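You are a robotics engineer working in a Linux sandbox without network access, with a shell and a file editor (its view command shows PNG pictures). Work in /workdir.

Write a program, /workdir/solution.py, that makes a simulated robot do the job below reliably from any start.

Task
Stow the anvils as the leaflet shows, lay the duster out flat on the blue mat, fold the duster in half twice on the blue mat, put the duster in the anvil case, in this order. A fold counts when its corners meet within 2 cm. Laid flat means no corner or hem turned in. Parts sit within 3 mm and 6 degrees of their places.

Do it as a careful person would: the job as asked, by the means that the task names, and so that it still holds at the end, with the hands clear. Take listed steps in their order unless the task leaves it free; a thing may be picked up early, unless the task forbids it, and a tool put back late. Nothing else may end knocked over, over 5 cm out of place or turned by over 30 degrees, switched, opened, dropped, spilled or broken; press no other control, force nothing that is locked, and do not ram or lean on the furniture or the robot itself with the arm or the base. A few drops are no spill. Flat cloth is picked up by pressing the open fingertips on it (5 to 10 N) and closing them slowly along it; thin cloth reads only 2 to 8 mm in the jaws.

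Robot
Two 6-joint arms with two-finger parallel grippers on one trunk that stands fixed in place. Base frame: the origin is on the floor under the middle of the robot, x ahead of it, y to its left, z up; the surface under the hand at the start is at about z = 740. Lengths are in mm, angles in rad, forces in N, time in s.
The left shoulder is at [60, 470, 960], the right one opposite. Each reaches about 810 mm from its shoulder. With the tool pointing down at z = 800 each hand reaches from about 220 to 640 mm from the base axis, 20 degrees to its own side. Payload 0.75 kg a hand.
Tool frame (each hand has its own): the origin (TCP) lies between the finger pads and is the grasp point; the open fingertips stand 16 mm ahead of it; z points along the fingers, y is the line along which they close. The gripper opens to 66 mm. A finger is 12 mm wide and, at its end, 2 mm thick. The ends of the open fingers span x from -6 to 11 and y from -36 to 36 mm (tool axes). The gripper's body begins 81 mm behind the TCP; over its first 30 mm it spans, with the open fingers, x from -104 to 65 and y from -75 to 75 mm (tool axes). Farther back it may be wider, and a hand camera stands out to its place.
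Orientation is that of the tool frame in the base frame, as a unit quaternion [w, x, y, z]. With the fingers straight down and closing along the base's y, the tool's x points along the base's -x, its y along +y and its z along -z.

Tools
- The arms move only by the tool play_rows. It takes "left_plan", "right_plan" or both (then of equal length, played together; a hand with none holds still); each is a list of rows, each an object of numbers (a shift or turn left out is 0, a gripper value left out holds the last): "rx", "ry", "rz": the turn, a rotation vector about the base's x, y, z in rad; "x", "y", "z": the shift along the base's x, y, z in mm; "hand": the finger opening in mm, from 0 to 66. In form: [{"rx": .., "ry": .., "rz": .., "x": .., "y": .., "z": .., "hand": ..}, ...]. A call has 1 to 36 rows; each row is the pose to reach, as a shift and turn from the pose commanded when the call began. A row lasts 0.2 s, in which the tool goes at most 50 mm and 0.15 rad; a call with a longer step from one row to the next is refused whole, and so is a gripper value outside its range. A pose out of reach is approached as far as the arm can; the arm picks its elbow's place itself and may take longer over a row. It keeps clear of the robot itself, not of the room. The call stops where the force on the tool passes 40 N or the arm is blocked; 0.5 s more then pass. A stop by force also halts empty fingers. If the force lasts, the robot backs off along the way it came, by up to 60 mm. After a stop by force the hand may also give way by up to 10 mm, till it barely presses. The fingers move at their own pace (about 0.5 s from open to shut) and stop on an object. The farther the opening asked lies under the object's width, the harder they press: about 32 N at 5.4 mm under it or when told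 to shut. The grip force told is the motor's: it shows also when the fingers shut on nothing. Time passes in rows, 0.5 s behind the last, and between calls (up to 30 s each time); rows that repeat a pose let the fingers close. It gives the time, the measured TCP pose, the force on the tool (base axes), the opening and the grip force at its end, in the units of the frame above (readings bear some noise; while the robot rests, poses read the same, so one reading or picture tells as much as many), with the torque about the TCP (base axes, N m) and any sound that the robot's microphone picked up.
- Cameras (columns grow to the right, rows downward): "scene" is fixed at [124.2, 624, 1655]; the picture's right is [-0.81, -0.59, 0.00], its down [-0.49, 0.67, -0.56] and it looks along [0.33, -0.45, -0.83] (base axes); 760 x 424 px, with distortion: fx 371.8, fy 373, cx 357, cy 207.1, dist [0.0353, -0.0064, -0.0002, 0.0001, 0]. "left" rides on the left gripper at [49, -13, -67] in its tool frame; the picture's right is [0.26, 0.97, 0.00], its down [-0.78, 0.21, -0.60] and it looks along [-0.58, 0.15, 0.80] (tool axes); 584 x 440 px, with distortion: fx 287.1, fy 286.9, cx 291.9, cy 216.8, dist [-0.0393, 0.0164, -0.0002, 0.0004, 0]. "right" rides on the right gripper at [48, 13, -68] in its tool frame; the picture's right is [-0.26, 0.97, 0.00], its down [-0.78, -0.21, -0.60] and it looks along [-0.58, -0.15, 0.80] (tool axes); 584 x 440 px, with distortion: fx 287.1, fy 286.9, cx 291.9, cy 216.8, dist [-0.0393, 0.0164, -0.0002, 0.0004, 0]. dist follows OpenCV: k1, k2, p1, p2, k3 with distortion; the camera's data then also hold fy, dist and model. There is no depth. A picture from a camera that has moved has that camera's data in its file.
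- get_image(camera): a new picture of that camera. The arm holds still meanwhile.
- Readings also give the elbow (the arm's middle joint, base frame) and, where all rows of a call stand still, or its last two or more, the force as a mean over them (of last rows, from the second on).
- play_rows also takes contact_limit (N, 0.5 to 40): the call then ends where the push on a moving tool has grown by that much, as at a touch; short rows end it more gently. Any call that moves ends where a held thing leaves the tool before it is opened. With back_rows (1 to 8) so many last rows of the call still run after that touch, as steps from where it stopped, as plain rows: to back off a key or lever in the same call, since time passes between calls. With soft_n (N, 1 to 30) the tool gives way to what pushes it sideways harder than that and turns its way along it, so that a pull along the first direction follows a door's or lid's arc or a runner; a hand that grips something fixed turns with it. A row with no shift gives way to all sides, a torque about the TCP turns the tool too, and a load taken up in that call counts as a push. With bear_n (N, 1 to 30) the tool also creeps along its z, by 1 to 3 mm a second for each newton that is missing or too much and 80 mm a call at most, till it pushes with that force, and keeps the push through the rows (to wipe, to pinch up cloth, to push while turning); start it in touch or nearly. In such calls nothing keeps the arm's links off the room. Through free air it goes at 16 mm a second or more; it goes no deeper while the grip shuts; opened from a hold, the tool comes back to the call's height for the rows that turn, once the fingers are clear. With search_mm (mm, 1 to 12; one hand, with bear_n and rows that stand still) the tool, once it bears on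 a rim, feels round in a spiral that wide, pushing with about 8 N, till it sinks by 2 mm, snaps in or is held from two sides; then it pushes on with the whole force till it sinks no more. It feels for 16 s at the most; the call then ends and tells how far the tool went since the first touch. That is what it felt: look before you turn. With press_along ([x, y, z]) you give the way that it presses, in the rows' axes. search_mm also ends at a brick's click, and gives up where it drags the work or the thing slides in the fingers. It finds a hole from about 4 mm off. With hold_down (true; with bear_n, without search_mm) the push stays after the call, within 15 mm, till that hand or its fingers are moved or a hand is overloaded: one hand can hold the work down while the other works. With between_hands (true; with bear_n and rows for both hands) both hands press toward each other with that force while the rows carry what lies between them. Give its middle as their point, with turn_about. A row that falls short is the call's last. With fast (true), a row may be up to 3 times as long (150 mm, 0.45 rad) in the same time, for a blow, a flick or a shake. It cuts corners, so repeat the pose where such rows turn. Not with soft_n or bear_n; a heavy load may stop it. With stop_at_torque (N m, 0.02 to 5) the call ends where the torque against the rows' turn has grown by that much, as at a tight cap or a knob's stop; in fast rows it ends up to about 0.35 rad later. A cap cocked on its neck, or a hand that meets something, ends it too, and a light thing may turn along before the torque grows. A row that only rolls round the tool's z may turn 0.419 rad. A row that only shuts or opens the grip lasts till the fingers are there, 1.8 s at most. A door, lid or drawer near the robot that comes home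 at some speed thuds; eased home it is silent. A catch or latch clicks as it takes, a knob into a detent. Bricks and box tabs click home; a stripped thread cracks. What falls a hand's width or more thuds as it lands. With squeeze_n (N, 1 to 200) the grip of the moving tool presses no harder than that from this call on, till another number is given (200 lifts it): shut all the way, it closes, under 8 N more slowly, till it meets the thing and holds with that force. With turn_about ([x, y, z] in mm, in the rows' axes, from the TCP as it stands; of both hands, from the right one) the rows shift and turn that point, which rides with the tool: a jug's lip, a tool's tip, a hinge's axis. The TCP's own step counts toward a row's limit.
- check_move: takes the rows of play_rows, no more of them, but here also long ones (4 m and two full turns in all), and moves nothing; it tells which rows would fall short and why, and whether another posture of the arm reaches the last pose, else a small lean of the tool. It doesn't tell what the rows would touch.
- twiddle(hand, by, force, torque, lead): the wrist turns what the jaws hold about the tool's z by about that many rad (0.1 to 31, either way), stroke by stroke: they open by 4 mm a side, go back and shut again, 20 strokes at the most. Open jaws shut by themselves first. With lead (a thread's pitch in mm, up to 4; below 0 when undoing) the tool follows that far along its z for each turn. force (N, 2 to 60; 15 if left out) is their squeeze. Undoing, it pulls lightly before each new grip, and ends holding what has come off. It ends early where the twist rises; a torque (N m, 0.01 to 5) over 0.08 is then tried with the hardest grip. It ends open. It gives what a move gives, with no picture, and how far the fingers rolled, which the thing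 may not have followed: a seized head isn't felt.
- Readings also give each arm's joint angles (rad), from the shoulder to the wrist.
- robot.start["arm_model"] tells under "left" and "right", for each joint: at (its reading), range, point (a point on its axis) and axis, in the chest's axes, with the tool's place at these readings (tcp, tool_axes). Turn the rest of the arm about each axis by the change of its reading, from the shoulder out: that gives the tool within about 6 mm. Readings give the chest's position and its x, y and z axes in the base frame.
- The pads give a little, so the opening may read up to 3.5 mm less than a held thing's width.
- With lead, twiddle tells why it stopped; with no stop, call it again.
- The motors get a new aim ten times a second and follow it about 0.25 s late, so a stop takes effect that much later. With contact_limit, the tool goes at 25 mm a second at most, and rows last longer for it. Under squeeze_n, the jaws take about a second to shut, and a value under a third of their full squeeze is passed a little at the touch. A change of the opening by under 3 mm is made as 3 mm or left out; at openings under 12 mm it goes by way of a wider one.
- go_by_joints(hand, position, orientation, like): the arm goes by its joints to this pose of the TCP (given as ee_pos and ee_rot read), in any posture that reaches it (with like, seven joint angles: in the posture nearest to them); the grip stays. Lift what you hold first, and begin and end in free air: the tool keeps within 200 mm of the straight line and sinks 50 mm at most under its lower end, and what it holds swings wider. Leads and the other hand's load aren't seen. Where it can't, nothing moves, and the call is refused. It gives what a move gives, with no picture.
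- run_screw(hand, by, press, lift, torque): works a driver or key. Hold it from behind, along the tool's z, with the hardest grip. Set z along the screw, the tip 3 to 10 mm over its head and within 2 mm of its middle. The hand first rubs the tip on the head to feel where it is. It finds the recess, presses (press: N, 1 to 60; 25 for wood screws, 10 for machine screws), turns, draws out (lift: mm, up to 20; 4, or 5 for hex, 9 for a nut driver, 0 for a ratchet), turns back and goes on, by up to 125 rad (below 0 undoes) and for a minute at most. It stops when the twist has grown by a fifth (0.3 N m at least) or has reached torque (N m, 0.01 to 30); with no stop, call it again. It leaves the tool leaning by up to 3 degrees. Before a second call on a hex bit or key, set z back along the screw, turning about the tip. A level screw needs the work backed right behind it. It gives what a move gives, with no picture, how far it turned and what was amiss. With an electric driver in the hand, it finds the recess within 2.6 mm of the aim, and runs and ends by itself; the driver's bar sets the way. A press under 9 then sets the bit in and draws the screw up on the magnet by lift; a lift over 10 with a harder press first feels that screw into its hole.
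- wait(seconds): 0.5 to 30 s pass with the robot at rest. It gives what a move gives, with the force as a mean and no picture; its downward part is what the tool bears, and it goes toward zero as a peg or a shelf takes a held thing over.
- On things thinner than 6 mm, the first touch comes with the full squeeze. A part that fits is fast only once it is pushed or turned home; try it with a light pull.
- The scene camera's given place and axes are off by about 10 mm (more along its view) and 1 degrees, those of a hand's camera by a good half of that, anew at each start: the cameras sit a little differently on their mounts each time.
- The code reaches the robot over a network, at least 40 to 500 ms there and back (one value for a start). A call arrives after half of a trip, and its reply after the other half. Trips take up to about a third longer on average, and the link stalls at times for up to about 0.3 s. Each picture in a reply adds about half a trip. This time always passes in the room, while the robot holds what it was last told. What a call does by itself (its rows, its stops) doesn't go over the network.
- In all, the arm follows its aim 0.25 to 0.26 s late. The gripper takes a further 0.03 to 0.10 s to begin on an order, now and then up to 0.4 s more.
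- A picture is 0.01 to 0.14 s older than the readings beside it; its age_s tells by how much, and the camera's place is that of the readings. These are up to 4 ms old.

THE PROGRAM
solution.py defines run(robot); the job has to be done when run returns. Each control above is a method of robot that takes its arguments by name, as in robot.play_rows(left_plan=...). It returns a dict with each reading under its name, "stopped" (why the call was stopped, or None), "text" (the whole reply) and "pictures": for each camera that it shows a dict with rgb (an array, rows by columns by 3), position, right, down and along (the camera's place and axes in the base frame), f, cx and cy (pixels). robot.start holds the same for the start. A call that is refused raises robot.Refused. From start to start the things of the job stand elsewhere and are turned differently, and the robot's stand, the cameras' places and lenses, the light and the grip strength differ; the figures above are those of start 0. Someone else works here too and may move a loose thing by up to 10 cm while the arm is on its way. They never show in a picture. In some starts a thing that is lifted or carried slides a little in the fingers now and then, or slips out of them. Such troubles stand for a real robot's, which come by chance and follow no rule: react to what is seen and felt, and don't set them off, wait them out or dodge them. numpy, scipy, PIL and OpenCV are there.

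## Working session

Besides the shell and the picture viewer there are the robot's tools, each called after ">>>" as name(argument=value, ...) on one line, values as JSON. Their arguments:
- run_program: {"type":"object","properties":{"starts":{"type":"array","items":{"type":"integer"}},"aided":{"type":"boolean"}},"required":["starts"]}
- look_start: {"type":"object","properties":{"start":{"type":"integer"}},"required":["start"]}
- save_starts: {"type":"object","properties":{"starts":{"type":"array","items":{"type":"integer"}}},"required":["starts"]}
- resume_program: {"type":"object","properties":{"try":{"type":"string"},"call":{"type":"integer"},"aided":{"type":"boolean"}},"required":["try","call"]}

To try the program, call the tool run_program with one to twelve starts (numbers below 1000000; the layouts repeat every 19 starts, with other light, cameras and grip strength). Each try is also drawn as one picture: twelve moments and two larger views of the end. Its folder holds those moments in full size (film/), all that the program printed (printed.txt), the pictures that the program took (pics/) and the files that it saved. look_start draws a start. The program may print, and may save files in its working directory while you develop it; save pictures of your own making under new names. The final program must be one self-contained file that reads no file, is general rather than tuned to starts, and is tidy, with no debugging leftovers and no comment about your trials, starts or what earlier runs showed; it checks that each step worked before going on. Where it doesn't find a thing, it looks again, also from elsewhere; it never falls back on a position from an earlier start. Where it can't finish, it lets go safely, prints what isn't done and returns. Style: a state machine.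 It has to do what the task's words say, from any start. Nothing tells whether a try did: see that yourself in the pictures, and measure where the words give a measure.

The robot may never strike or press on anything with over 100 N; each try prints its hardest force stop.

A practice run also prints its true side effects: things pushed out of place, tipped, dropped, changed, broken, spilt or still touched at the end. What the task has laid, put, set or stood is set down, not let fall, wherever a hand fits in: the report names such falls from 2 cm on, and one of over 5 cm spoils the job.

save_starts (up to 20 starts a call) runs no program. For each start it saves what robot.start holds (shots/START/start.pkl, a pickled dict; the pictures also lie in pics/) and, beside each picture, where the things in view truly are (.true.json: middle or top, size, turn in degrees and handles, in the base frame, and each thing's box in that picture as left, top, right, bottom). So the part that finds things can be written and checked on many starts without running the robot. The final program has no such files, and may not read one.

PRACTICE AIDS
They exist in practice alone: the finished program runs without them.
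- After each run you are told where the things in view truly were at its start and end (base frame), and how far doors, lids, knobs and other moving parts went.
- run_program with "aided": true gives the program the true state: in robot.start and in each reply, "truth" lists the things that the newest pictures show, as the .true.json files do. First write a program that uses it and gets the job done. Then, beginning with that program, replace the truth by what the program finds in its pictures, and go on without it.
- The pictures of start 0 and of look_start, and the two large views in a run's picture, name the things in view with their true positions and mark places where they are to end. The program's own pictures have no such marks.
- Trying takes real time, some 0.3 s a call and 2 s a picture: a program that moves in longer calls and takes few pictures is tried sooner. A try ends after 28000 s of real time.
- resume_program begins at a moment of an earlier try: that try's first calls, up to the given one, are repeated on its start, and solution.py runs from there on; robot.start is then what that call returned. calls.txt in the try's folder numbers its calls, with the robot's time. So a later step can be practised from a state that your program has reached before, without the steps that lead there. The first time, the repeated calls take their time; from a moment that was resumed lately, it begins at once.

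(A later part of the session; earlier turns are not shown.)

>>> run_program(starts=[0,2,3,5,6,9,11,12,13,14,16,17], aided=true)

```text
start 0: the program ran to its end; ended at 287 s after 135 calls; force stops 0; side effects: none; picture: runs/048_start0/film.png
truly, at the start (base frame, mm): flat anvil middle [343.0, 333.0, 760.0], turned -102.0 degrees; vee anvil middle [315.0, 492.0, 763.0], turned 25.0 degrees; ball anvil middle [454.0, 553.0, 765.0], turned -93.0 degrees; spot anvil middle [284.0, 243.0, 767.0], turned -85.0 degrees; duster middle [484.0, -240.0, 741.0], its own corners [[300.0, -336.0, 741.0], [569.0, -420.0, 742.0], [658.0, -151.0, 743.0], [390.0, -67.0, 743.0]], 100% lying open; blue mat top [485.0, 25.0, 742.0], turned -90.0 degrees; anvil case top [488.0, 345.0, 748.0], turned -90.0 degrees; anvil case middle [525.0, 345.0, 760.0], turned -90.0 degrees
truly, at the end (base frame, mm): flat anvil middle [343.0, 333.0, 760.0], turned -102.0 degrees; vee anvil middle [315.0, 492.0, 763.0], turned 25.0 degrees; ball anvil middle [454.0, 553.0, 765.0], turned -93.0 degrees; spot anvil middle [284.0, 243.0, 767.0], turned -85.0 degrees; duster middle [450.0, 110.0, 750.0], its own corners [[316.0, 38.0, 743.0], [564.0, 93.0, 744.0], [583.0, 55.0, 747.0], [312.0, 89.0, 743.0]], 41% lying open; blue mat top [485.0, 25.0, 742.0], turned -90.0 degrees; anvil case top [488.0, 345.0, 748.0], turned -90.0 degrees; anvil case middle [525.0, 345.0, 760.0], turned -90.0 degrees

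start 2: the program ran to its end; ended at 235 s after 98 calls; force stops 0; side effects: ac cloth is still touched; picture: runs/048_start2/film.png
truly, at the start (base frame, mm): flat anvil middle [375.0, 476.0, 760.0], turned 47.0 degrees; vee anvil middle [310.0, 388.0, 763.0], turned 111.0 degrees; ball anvil middle [336.0, 327.0, 765.0], turned -102.0 degrees; spot anvil middle [309.0, 252.0, 767.0], turned 49.0 degrees; duster middle [557.0, -354.0, 739.0], its own corners [[395.0, -478.0, 727.0], [673.0, -474.0, 687.0], [713.0, -237.0, 741.0], [434.0, -202.0, 743.0]], 98% lying open; blue mat top [485.0, -25.0, 742.0], turned -90.0 degrees; anvil case top [488.0, 295.0, 748.0], turned -90.0 degrees; anvil case middle [525.0, 295.0, 760.0], turned -90.0 degrees
truly, at the end (base frame, mm): flat anvil middle [375.0, 476.0, 760.0], turned 47.0 degrees; vee anvil middle [310.0, 388.0, 763.0], turned 111.0 degrees; ball anvil middle [336.0, 327.0, 765.0], turned -102.0 degrees; spot anvil middle [309.0, 252.0, 767.0], turned 49.0 degrees; duster middle [442.0, -110.0, 753.0], its own corners [[333.0, -190.0, 744.0], [547.0, -184.0, 746.0], [551.0, -181.0, 744.0], [337.0, -183.0, 743.0]], 42% lying open; blue mat top [485.0, -25.0, 742.0], turned -90.0 degrees; anvil case top [488.0, 295.0, 748.0], turned -90.0 degrees; anvil case middle [525.0, 295.0, 760.0], turned -90.0 degrees
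terStates' object has no attribute 'g0'

start 3: the program ran to its end; ended at 190 s after 95 calls; force stops 0; side effects: ac cloth is still touched; picture: runs/048_start3/film.png
truly, at the start (base frame, mm): flat anvil middle [303.0, 350.0, 760.0], turned -96.0 degrees; vee anvil middle [337.0, 555.0, 763.0], turned -157.0 degrees; ball anvil middle [510.0, 568.0, 765.0], turned 74.0 degrees; spot anvil middle [321.0, 433.0, 767.0], turned -15.0 degrees; duster middle [546.0, -207.0, 741.0], its own corners [[472.0, -396.0, 723.0], [729.0, -286.0, 742.0], [618.0, -25.0, 743.0], [361.0, -139.0, 741.0]], 100% lying open; blue mat top [485.0, 75.0, 742.0], turned -90.0 degrees; anvil case top [488.0, 395.0, 748.0], turned -90.0 degrees; anvil case middle [525.0, 395.0, 760.0], turned -90.0 degrees
truly, at the end (base frame, mm): flat anvil middle [303.0, 350.0, 760.0], turned -96.0 degrees; vee anvil middle [337.0, 555.0, 763.0], turned -157.0 degrees; ball anvil middle [510.0, 568.0, 765.0], turned 74.0 degrees; spot anvil middle [321.0, 433.0, 767.0], turned -15.0 degrees; duster middle [444.0, 30.0, 755.0], its own corners [[333.0, -45.0, 745.0], [549.0, -41.0, 749.0], [552.0, -42.0, 746.0], [339.0, -38.0, 743.0]], 39% lying open; blue mat top [485.0, 75.0, 742.0], turned -90.0 degrees; anvil case top [488.0, 395.0, 748.0], turned -90.0 degrees; anvil case middle [525.0, 395.0, 760.0], turned -90.0 degrees; leaflet middle [821.0, 306.0, 873.0], turned -88.0 degrees
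terStates' object has no attribute 'g0'

start 5: the program ran to its end; ended at 312 s after 134 calls; force stops 0; side effects: ac cloth is still touched; picture: runs/048_start5/film.png
truly, at the start (base frame, mm): flat anvil middle [332.0, 171.0, 760.0], turned -62.0 degrees; vee anvil middle [402.0, 380.0, 763.0], turned 86.0 degrees; ball anvil middle [464.0, 398.0, 765.0], turned 91.0 degrees; spot anvil middle [292.0, 108.0, 767.0], turned -96.0 degrees; duster middle [427.0, -396.0, 741.0], its own corners [[284.0, -545.0, 741.0], [565.0, -539.0, 742.0], [565.0, -256.0, 743.0], [284.0, -261.0, 743.0]], 100% lying open; blue mat top [485.0, -125.0, 742.0], turned -90.0 degrees; anvil case top [488.0, 195.0, 748.0], turned -90.0 degrees; anvil case middle [525.0, 195.0, 760.0], turned -90.0 degrees; leaflet middle [801.0, 82.0, 873.0], turned -88.0 degrees
truly, at the end (base frame, mm): flat anvil middle [332.0, 171.0, 760.0], turned -62.0 degrees; vee anvil middle [402.0, 380.0, 763.0], turned 86.0 degrees; ball anvil middle [464.0, 398.0, 765.0], turned 91.0 degrees; spot anvil middle [292.0, 108.0, 767.0], turned -96.0 degrees; duster middle [442.0, -110.0, 753.0], its own corners [[331.0, -191.0, 745.0], [553.0, -181.0, 746.0], [554.0, -178.0, 744.0], [334.0, -183.0, 743.0]], 41% lying open; blue mat top [485.0, -125.0, 742.0], turned -90.0 degrees; anvil case top [488.0, 195.0, 748.0], turned -90.0 degrees; anvil case middle [525.0, 195.0, 760.0], turned -90.0 degrees; leaflet middle [801.0, 82.0, 873.0], turned -88.0 degrees
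terStates' object has no attribute 'g0'

start 6: the program ran to its end; ended at 241 s after 118 calls; force stops 0; side effects: ac cloth is still touched; picture: runs/048_start6/film.png
truly, at the start (base frame, mm): flat anvil middle [343.0, 164.0, 760.0], turned -93.0 degrees; vee anvil middle [349.0, 400.0, 763.0], turned 170.0 degrees; ball anvil middle [328.0, 241.0, 765.0], turned -102.0 degrees; spot anvil middle [299.0, 110.0, 767.0], turned -85.0 degrees; duster middle [524.0, -404.0, 741.0], its own corners [[336.0, -491.0, 741.0], [600.0, -587.0, 734.0], [702.0, -324.0, 741.0], [439.0, -227.0, 743.0]], 100% lying open; blue mat top [485.0, -125.0, 742.0], turned -90.0 degrees; anvil case top [488.0, 195.0, 748.0], turned -90.0 degrees; anvil case middle [525.0, 195.0, 760.0], turned -90.0 degrees
truly, at the end (base frame, mm): vee anvil middle [349.0, 400.0, 763.0], turned 170.0 degrees; spot anvil middle [299.0, 110.0, 767.0], turned -85.0 degrees; duster middle [440.0, -108.0, 754.0], its own corners [[326.0, -188.0, 745.0], [544.0, -181.0, 746.0], [547.0, -180.0, 743.0], [332.0, -179.0, 743.0]], 41% lying open; blue mat top [485.0, -125.0, 742.0], turned -90.0 degrees; anvil case top [488.0, 195.0, 748.0], turned -90.0 degrees; anvil case middle [525.0, 195.0, 760.0], turned -90.0 degrees; leaflet middle [848.0, -96.0, 873.0], turned -84.0 degrees
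terStates' object has no attribute 'g0'

start 9: the program ran to its end; ended at 269 s after 137 calls; force stops 0; side effects: ac cloth is still touched; picture: runs/048_start9/film.png
truly, at the start (base frame, mm): flat anvil middle [342.0, 278.0, 760.0], turned -99.0 degrees; vee anvil middle [309.0, 382.0, 763.0], turned 5.0 degrees; ball anvil middle [470.0, 454.0, 765.0], turned 21.0 degrees; spot anvil middle [347.0, 214.0, 767.0], turned -99.0 degrees; duster middle [445.0, -344.0, 740.0], its own corners [[287.0, -476.0, 734.0], [566.0, -481.0, 705.0], [597.0, -221.0, 744.0], [317.0, -195.0, 743.0]], 100% lying open; blue mat top [485.0, -25.0, 742.0], turned -90.0 degrees; anvil case top [488.0, 295.0, 748.0], turned -90.0 degrees; anvil case middle [525.0, 295.0, 760.0], turned -90.0 degrees
truly, at the end (base frame, mm): flat anvil middle [342.0, 278.0, 760.0], turned -99.0 degrees; vee anvil middle [309.0, 382.0, 763.0], turned 5.0 degrees; ball anvil middle [470.0, 454.0, 765.0], turned 21.0 degrees; spot anvil middle [347.0, 214.0, 767.0], turned -99.0 degrees; duster middle [437.0, -103.0, 754.0], its own corners [[331.0, -186.0, 744.0], [545.0, -168.0, 747.0], [548.0, -165.0, 745.0], [336.0, -176.0, 743.0]], 39% lying open; blue mat top [485.0, -25.0, 742.0], turned -90.0 degrees; anvil case top [488.0, 295.0, 748.0], turned -90.0 degrees; anvil case middle [525.0, 295.0, 760.0], turned -90.0 degrees; leaflet middle [822.0, 64.0, 873.0], turned -90.0 degrees
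terStates' object has no attribute 'g0'

start 11: the program ran to its end; ended at 273 s after 134 calls; force stops 0; side effects: none; picture: runs/048_start11/film.png
truly, at the start (base frame, mm): flat anvil middle [415.0, 562.0, 760.0], turned 56.0 degrees; vee anvil middle [343.0, 468.0, 763.0], turned -107.0 degrees; ball anvil middle [346.0, 268.0, 765.0], turned 86.0 degrees; spot anvil middle [280.0, 283.0, 767.0], turned 21.0 degrees; duster middle [440.0, -310.0, 738.0], its own corners [[270.0, -426.0, 729.0], [547.0, -422.0, 675.0], [602.0, -202.0, 741.0], [325.0, -152.0, 743.0]], 96% lying open; blue mat top [485.0, 25.0, 742.0], turned -90.0 degrees; anvil case top [488.0, 345.0, 748.0], turned -90.0 degrees; anvil case middle [525.0, 345.0, 760.0], turned -90.0 degrees; brass test panel middle [697.0, 680.0, 810.0], turned -90.0 degrees; red terminal nut middle [620.0, 695.0, 751.0], turned 90.0 degrees; end cap middle [560.0, 730.0, 749.0], turned 90.0 degrees
truly, at the end (base frame, mm): flat anvil middle [415.0, 562.0, 760.0], turned 56.0 degrees; vee anvil middle [343.0, 468.0, 763.0], turned -107.0 degrees; ball anvil middle [346.0, 268.0, 765.0], turned 86.0 degrees; spot anvil middle [280.0, 283.0, 767.0], turned 21.0 degrees; duster middle [424.0, 58.0, 743.0], its own corners [[272.0, -77.0, 743.0], [553.0, -93.0, 744.0], [564.0, 189.0, 743.0], [293.0, 203.0, 743.0]], 100% lying open; blue mat top [485.0, 25.0, 742.0], turned -90.0 degrees; anvil case top [488.0, 345.0, 748.0], turned -90.0 degrees; anvil case middle [525.0, 345.0, 760.0], turned -90.0 degrees

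start 12: the program ran to its end; ended at 251 s after 115 calls; force stops 1, the hardest at 40 N; side effects: none; picture: runs/048_start12/film.png
truly, at the start (base frame, mm): flat anvil middle [311.0, 203.0, 760.0], turned -113.0 degrees; vee anvil middle [361.0, 377.0, 763.0], turned -47.0 degrees; ball anvil middle [484.0, 415.0, 765.0], turned 87.0 degrees; spot anvil middle [315.0, 99.0, 767.0], turned -71.0 degrees; duster middle [481.0, -409.0, 741.0], its own corners [[334.0, -554.0, 741.0], [616.0, -556.0, 742.0], [623.0, -273.0, 743.0], [341.0, -270.0, 743.0]], 100% lying open; blue mat top [485.0, -125.0, 742.0], turned -90.0 degrees; anvil case top [488.0, 195.0, 748.0], turned -90.0 degrees; anvil case middle [525.0, 195.0, 760.0], turned -90.0 degrees
truly, at the end (base frame, mm): flat anvil middle [311.0, 203.0, 760.0], turned -113.0 degrees; vee anvil middle [361.0, 377.0, 763.0], turned -47.0 degrees; ball anvil middle [484.0, 415.0, 765.0], turned 87.0 degrees; spot anvil middle [315.0, 99.0, 767.0], turned -71.0 degrees; duster middle [491.0, 180.0, 753.0], its own corners [[415.0, 107.0, 750.0], [434.0, 121.0, 749.0], [426.0, 127.0, 749.0], [418.0, 107.0, 749.0]], 28% lying open; blue mat top [485.0, -125.0, 742.0], turned -90.0 degrees; anvil case top [488.0, 197.0, 748.0], turned -91.0 degrees; anvil case middle [525.0, 197.0, 760.0], turned -91.0 degrees

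start 13: the program ran to its end; ended at 286 s after 122 calls; force stops 0; side effects: ac cloth is still touched; picture: runs/048_start13/film.png
truly, at the start (base frame, mm): flat anvil middle [312.0, 223.0, 760.0], turned -93.0 degrees; vee anvil middle [310.0, 330.0, 763.0], turned 54.0 degrees; ball anvil middle [324.0, 406.0, 765.0], turned -50.0 degrees; spot anvil middle [292.0, 152.0, 767.0], turned -79.0 degrees; duster middle [540.0, -427.0, 734.0], its own corners [[354.0, -520.0, 733.0], [618.0, -519.0, 637.0], [718.0, -351.0, 741.0], [452.0, -257.0, 745.0]], 88% lying open; blue mat top [485.0, -75.0, 742.0], turned -90.0 degrees; anvil case top [488.0, 245.0, 748.0], turned -90.0 degrees; anvil case middle [525.0, 245.0, 760.0], turned -90.0 degrees
truly, at the end (base frame, mm): flat anvil middle [312.0, 223.0, 760.0], turned -93.0 degrees; vee anvil middle [310.0, 330.0, 763.0], turned 54.0 degrees; ball anvil middle [324.0, 406.0, 765.0], turned -50.0 degrees; spot anvil middle [292.0, 152.0, 767.0], turned -79.0 degrees; duster middle [438.0, -107.0, 761.0], its own corners [[344.0, -197.0, 744.0], [537.0, -180.0, 745.0], [539.0, -179.0, 743.0], [345.0, -186.0, 743.0]], 41% lying open; blue mat top [485.0, -75.0, 742.0], turned -90.0 degrees; anvil case middle [525.0, 245.0, 760.0], turned -90.0 degrees; leaflet middle [856.0, -41.0, 873.0], turned -74.0 degrees
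terStates' object has no attribute 'g0'

start 14: the program ran to its end; ended at 221 s after 111 calls; force stops 0; side effects: none; picture: runs/048_start14/film.png
truly, at the start (base frame, mm): flat anvil middle [290.0, 165.0, 760.0], turned -98.0 degrees; vee anvil middle [392.0, 418.0, 763.0], turned 86.0 degrees; ball anvil middle [300.0, 245.0, 765.0], turned -101.0 degrees; spot anvil middle [346.0, 164.0, 767.0], turned -105.0 degrees; duster middle [553.0, -424.0, 740.0], its own corners [[365.0, -511.0, 741.0], [629.0, -587.0, 703.0], [732.0, -344.0, 741.0], [468.0, -247.0, 743.0]], 100% lying open; blue mat top [485.0, -125.0, 742.0], turned -90.0 degrees; anvil case top [488.0, 195.0, 748.0], turned -90.0 degrees; anvil case middle [525.0, 195.0, 760.0], turned -90.0 degrees
truly, at the end (base frame, mm): flat anvil middle [290.0, 165.0, 760.0], turned -98.0 degrees; vee anvil middle [392.0, 418.0, 763.0], turned 86.0 degrees; ball anvil middle [300.0, 245.0, 765.0], turned -101.0 degrees; spot anvil middle [346.0, 164.0, 767.0], turned -105.0 degrees; duster middle [488.0, 183.0, 753.0], its own corners [[416.0, 121.0, 751.0], [432.0, 105.0, 749.0], [422.0, 119.0, 750.0], [418.0, 121.0, 750.0]], 26% lying open; blue mat top [485.0, -125.0, 742.0], turned -90.0 degrees; anvil case top [488.0, 195.0, 748.0], turned -90.0 degrees; anvil case middle [525.0, 195.0, 760.0], turned -90.0 degrees

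start 16: the program ran to its end; ended at 292 s after 148 calls; force stops 0; side effects: ac cloth is still touched; picture: runs/048_start16/film.png
truly, at the start (base frame, mm): flat anvil middle [348.0, 309.0, 760.0], turned -92.0 degrees; vee anvil middle [470.0, 465.0, 763.0], turned -107.0 degrees; ball anvil middle [310.0, 400.0, 765.0], turned -49.0 degrees; spot anvil middle [354.0, 219.0, 767.0], turned -111.0 degrees; duster middle [484.0, -308.0, 741.0], its own corners [[316.0, -428.0, 741.0], [594.0, -475.0, 741.0], [645.0, -196.0, 743.0], [368.0, -149.0, 743.0]], 100% lying open; blue mat top [485.0, -25.0, 742.0], turned -90.0 degrees; anvil case top [488.0, 295.0, 748.0], turned -90.0 degrees; anvil case middle [525.0, 295.0, 760.0], turned -90.0 degrees
truly, at the end (base frame, mm): flat anvil middle [348.0, 309.0, 760.0], turned -92.0 degrees; vee anvil middle [470.0, 465.0, 763.0], turned -107.0 degrees; ball anvil middle [310.0, 400.0, 765.0], turned -49.0 degrees; spot anvil middle [354.0, 219.0, 767.0], turned -111.0 degrees; duster middle [437.0, -106.0, 761.0], its own corners [[350.0, -194.0, 744.0], [532.0, -179.0, 745.0], [538.0, -178.0, 743.0], [348.0, -183.0, 743.0]], 40% lying open; blue mat top [485.0, -25.0, 742.0], turned -90.0 degrees; anvil case middle [525.0, 295.0, 760.0], turned -90.0 degrees; leaflet middle [836.0, 122.0, 873.0], turned -85.0 degrees
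terStates' object has no attribute 'g0'

start 17: the program ran to its end; ended at 299 s after 139 calls; force stops 0; side effects: ac cloth is still touched; picture: runs/048_start17/film.png
truly, at the start (base frame, mm): flat anvil middle [307.0, 267.0, 760.0], turned -108.0 degrees; vee anvil middle [317.0, 395.0, 763.0], turned 34.0 degrees; ball anvil middle [460.0, 499.0, 765.0], turned -53.0 degrees; spot anvil middle [298.0, 194.0, 767.0], turned 86.0 degrees; duster middle [494.0, -379.0, 733.0], its own corners [[318.0, -471.0, 713.0], [590.0, -468.0, 644.0], [664.0, -286.0, 741.0], [390.0, -219.0, 744.0]], 86% lying open; blue mat top [485.0, -25.0, 742.0], turned -90.0 degrees; anvil case top [488.0, 295.0, 748.0], turned -90.0 degrees; anvil case middle [525.0, 295.0, 760.0], turned -90.0 degrees
truly, at the end (base frame, mm): flat anvil middle [307.0, 267.0, 760.0], turned -108.0 degrees; vee anvil middle [317.0, 395.0, 763.0], turned 34.0 degrees; ball anvil middle [460.0, 499.0, 765.0], turned -53.0 degrees; spot anvil middle [298.0, 194.0, 767.0], turned 86.0 degrees; duster middle [441.0, -110.0, 760.0], its own corners [[348.0, -200.0, 744.0], [538.0, -182.0, 745.0], [541.0, -182.0, 743.0], [349.0, -189.0, 743.0]], 40% lying open; blue mat top [485.0, -25.0, 742.0], turned -90.0 degrees; anvil case top [488.0, 295.0, 748.0], turned -90.0 degrees; anvil case middle [525.0, 295.0, 760.0], turned -90.0 degrees; leaflet middle [847.0, 65.0, 873.0], turned -94.0 degrees
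terStates' object has no attribute 'g0'
```

```bash
cd /workdir && ls && ls src dev lab && wc -l src/*.py && cat dev/full.py && cat mk.sh tf.sh tr.sh x.sh
```

```text
calls.py
crop.py
dev
hang.py
lab
last.py
lastpics.py
lp.py
mk.sh
old
pics
runs
sc.py
shots
show.py
solution.py
src
start0
tf.sh
tmp
top.py
tr.sh
x.sh
zoom.py
dev:
a1.py
a2.py
adata.py
base0.py
c0.py
c2.py
c3.py
c4.py
c5.py
c6.py
c7.py
cl.py
e1.py
e10.py
e11.py
e12.py
e13.py
e14.py
e15.py
e16.py
e17.py
e18.py
e2.py
e3.py
e4.py
e5.py
e6.py
e7.py
e8.py
e9.py
ed.py
full.py
hang.py
kin.py
off.py
pin.py
rec.py
res.py
setup.py
util.py

lab:
MUJOCO_LOG.TXT
c_kb1.8_diag0_mu_c0.6_mu_m0.9.pkl
c_kb1.8_diag1_mu_c0.6_mu_m0.9.pkl
c_kb2.3_diag0.pkl
c_kb2.3_diag1.pkl
d_kb1.8_diag0_mu_c0.6_mu_m0.9.pkl
d_kb1.8_diag1_mu_c0.6_mu_m0.9.pkl
d_kb2.3_diag0.pkl
d_kb2.3_diag1.pkl
sim.py
t1.py
t2.py
t3.py
t4.py
t5.py
t6.out
t6.png
t6.py

src:
10_head.py
20_view.py
25_outline.py
27_anvil.py
30_arm.py
40_rig.py
50_anvilwork.py
55_tow.py
60_duster.py
70_job.py
  155 src/10_head.py
  267 src/20_view.py
   59 src/25_outline.py
  154 src/27_anvil.py
  288 src/30_arm.py
  195 src/40_rig.py
  308 src/50_anvilwork.py
  116 src/55_tow.py
  323 src/60_duster.py
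   66 src/70_job.py
 1931 total
# dev harness: logs truth around each state; never feeds it to the job
def print(*a): note('  [%d] PRINT' % REC.n(), *a)
def mine(p): return to_base(JOB.rig.calibration.mat, np.array(p, float) - [*REC.things['blue mat']['top'][:2], 0])
def tcorners(): return mine(REC.things['duster']['own_corners'])
def wrap_state(cls, name):
    f = getattr(cls, name)
    def g(self, *a, **k):
        n0 = REC.n()
        if name.startswith('check_') and cls is DusterStates:
            c = JOB.rig.calibration
            REC.extra['%s@%d' % (name, n0)] = dict(state=c.state.copy(), spread=c.spread.copy(), mounts=dict(c.mounts), holes=list(c.empty_holes), white=dict(JOB.rig.white), middle=self.middle.copy(), name=name,
                arms={s: dict(aim=x.aim, goal=x.goal.copy(), way=x.way.copy(), aim_known=x.aim_known) for s, x in c.arms.items()})
        r = f(self, *a, **k); out = []
        if name.startswith('check_') and cls is DusterStates:
            C = self.outline.corners(); out = [length(C - np.roll(C, 1, 0)).round(), length(C[:2] - C[2:]).round(), '%.1f' % (self.outline.area / 1000), self.middle[:2].round(), '%.0f' % (self.outline.yaw() / DEG)]
            if 'duster' in REC.things:
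                T = tcorners(); REC.extra['truth:%s@%d' % (name, n0)] = (C, T)
                if name == 'check_flat': out = [*out[1:], 't%.0f' % (REC.things['duster']['top_z'] - 744)]
                elif name == 'check_first_fold': out = [out[2], 'D-A', (T[0] - T[3])[:2].round(), 'C-B', (T[1] - T[2])[:2].round()]
                else: out = [*out[2:], 'DCB-A', *(T[:3] - T[3])[:, :2].round(), 't%.0f' % (REC.things['duster']['top_z'] - 744), 'MAX %.0f' % cdist(T, T).max()]
        if out or name in VERBOSE: note('%d' % n0, name.replace('check_', ''), *out, '' if out else getattr(r, '__name__', ''))
        if name == STOP and r != getattr(self, 'tow_duster', 0) and r != getattr(self, 'smooth_duster', 0): return None
        return r
    g.__name__ = name; setattr(cls, name, g)
VERBOSE = ('right_anvil', 'let_go', 'check_case', 'smooth_duster', 'lift_corners')
V = globals().get('V', {}); STOP = globals().get('STOP'); SKIP = globals().get('SKIP')
for cls in (AnvilStates, DusterStates):
    for name in list(vars(cls)):
        if name.startswith('check_') and name not in ('check_hold', 'check_seats') or name in VERBOSE: wrap_state(cls, name)
_held = AnvilStates.look_at_held
def _held2(self):
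    b = self.held; _held(self); a = self.held; t = REC.things.get(a.name + ' anvil'); c = REC.things.get('anvil case')
    if t:
        w = a.carried(ORIGIN, self.arm.pose()); p = to_base(self.places.case, to_own([*c['centre'][:2], (c['yaw'] + 90) * DEG], t['centre']))
        e = w.place + w.axes[:, 2] * (t['size'][2] / 2 - 24) - p
        if a is b or abs(e).max() > 2.5 or abs(w.lean / DEG - t['tilt']) > 2.5 or t['tilt'] > 2: note('  [%d] held' % REC.n(), a.name, 'kept' if a is b else '', 'change', a.middle - b.middle, 'err', e, 'lean %.0f' % (w.lean / DEG), t['tilt'])
AnvilStates.look_at_held = _held2
def probe(self, tag):
    if self.stage.__name__ == 'check_flat' or list(self.holds) == [self.right]: return
    REC.get_image(camera='scene'); T = tcorners(); P = [a.tip() for a in self.holds]
    if len(P) < 2:
        if self.left in self.holds: REC.get_image(camera='left'); note('  ' + tag, '%.1f' % self.left.gap, 'max %.0f' % cdist(T, T).max())
        return
    n = level(np.cross(P[0] - P[1], UP)); M = T - 2 * np.outer((T - P[0]) @ n, n); one = self.stage.__name__ == 'check_flat'
    gaps = ['%s%.1f' % (a.side[0], a.gap) for a in self.holds]
    if one: return
    if tag == 'hangs': REC.get_image(camera='left'); REC.get_image(camera='right')
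    if tag == 'pinched': self.g0 = gaps
    else: note('  hangs', *self.g0, '>', *gaps, *((T[i] - T[j]).round() for i, j in (((0, 3), (1, 2)) if one else ((3, 2), (0, 1)))))
_hold = DusterStates.check_hold
def _hold2(self):
    _hold(self)
    if globals().get('PROBE'): probe(self, 'pinched' if next(iter(self.holds)).tip()[2] < 770 else 'hangs')
DusterStates.check_hold = _hold2
_stroke = DusterStates.stroke
def _stroke2(self, arm, a, b, **k):
    note('  stroke', arm.side[0], to_own(self.place(), a)[:2].round(), '%.0f@%.0f' % (length(b - a), heading(b - a) / DEG), 'c%.0f' % getattr(self.towing, 'cost', 0)); _stroke(self, arm, a, b, **k)
DusterStates.stroke = _stroke2
Job.MOST_VISITS, Job.MOST_HITCHES = 12, 2
def main(robot):
    global JOB
    R = globals().get('RESUMES')
    if R:
        now = np.r_[robot.start['left_joint angles'], robot.start['right_joint angles'], robot.start['clock'] / 1000]
        key = min(R, key=lambda k: length(R[k]['joints'] - now)); R = R[key]; note(key, V)
        JOB = Job(type('X', (), {'start': R['start']})); JOB.robot = JOB.rig.robot = robot; rig = JOB.rig; c = rig.calibration
        c.state[:] = R['state']; c.spread = R['spread']; c.mounts = R['mounts']; c.empty_holes = R['holes']; rig.white = R['white']; rig.wait(0.5)
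        for s, d in R['arms'].items():
            for k, v in d.items(): setattr(rig.arms[s], k, v)
        robot.keep(R['start']); robot.things.update(R['things']); robot.extra['start'] = R['start']
        def again():
            JOB.turn_to_duster(); d = JOB.duster; d.middle = R['middle']; d.stage = getattr(d, R['name']); return d.stage
        JOB.get_bearings = again
    else:
        JOB = Job(robot)
        K = {0: [383, 352, 1087, 284, -49, 1053], 1: [432, 353, 1027, 279, -71, 1088], 2: [400, 282, 1052, 283, -54, 1076], 3: [402, 436, 1080, 287, 24, 957], 4: [334, 294, 989, 283, -55, 1064], 5: [381, 170, 980, 309, -171, 1059], 6: [324, 141, 1032, 322, -144, 1005], 7: [418, 332, 980, 342, -80, 1003], 8: [335, 110, 1012, 370, -193, 1003], 9: [348, 289, 1001, 280, -70, 1075], 10: [340, 243, 1090, 283, -54, 1054], 11: [426, 378, 988, 350, -39, 1012], 12: [316, 157, 1034, 321, -147, 1025], 13: [360, 211, 988, 340, -93, 1016], 14: [266, 112, 1079, 361, -209, 1047], 15: [306, 176, 1081, 281, -63, 1053], 16: [345, 236, 1038, 281, -65, 1081], 17: [358, 216, 1031, 277, -80, 1068], 18: [330, 256, 1068, 276, -82, 1065]}
        lay = min(K, key=lambda k: length(np.r_[robot.start['left_ee_pos'], robot.start['right_ee_pos']] - K[k]))
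        own = {}
        for ks, v in globals().get('VS', {}).items():
            if lay in ks: own.update(v)
        if globals().get('VR'): own.update(VR[int(robot.start['pictures']['scene']['rgb'].sum()) % len(VR)])
        V.update(own); note('layout', lay, *['%s=%s' % kv for kv in own.items()])
        if SKIP: AnvilStates.find_anvil = lambda self: self.then
    JOB.run()
_grip = Rig.grip
def _grip2(self, arms, gaps, **k):
    film = V.get('film') and gaps[-1] == 0 and list(arms) == [self.arms['left']]
    if film: REC.get_image(camera='left')
    _grip(self, arms, gaps, **k)
    if film: REC.get_image(camera='left')
Rig.grip = _grip2
#!/bin/bash
cd /workdir; cat src/*.py dev/rec.py "$@" > solution.py
#!/bin/bash
# trace without the towing lines (only the last flat check)
for d in runs/$1*; do ./tr.sh ${d#runs/}/ ${2:-1} 200 | awk '/^==/{next} / flat \[/{f=$0; sub(/.*-> /,"",f); n++; next} {if(f){print "x" n, f; f=""}; print} END{if(f)print "x" n, f}' | sed 's/ slid.*//; s/PRINT //; s/_fold//; s/DCB-A//' | cut -c1-${3:-130}; done
#!/bin/bash
for d in $([[ $1 == */ ]] && echo runs/$1 || echo runs/$1*); do echo "== $d"; tail -n +${2:-1} $d/trace.txt | awk '/^Traceback/{t=1} t&&/^  /{if(/^  File/)l=$0; next} /^Traceback/{next} /^  stroke/{printf "%s -> ", substr($0,10); next} {if(t&&l){print l; l=""} print}' | sed 's/, /,/g; s/\. \+/ /g; s/\.\]/]/g; s/\[ \+/[/g; s/  \+/ /g' | cut -c1-${3:-150}; done
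#!/bin/bash
# x.sh "V dict args" [STOP]
cd /workdir; echo "PROBE=1; V=dict($1); STOP='check_$2'" > tmp/p.py; ./mk.sh tmp/resume.py tmp/p.py dev/full.py
```

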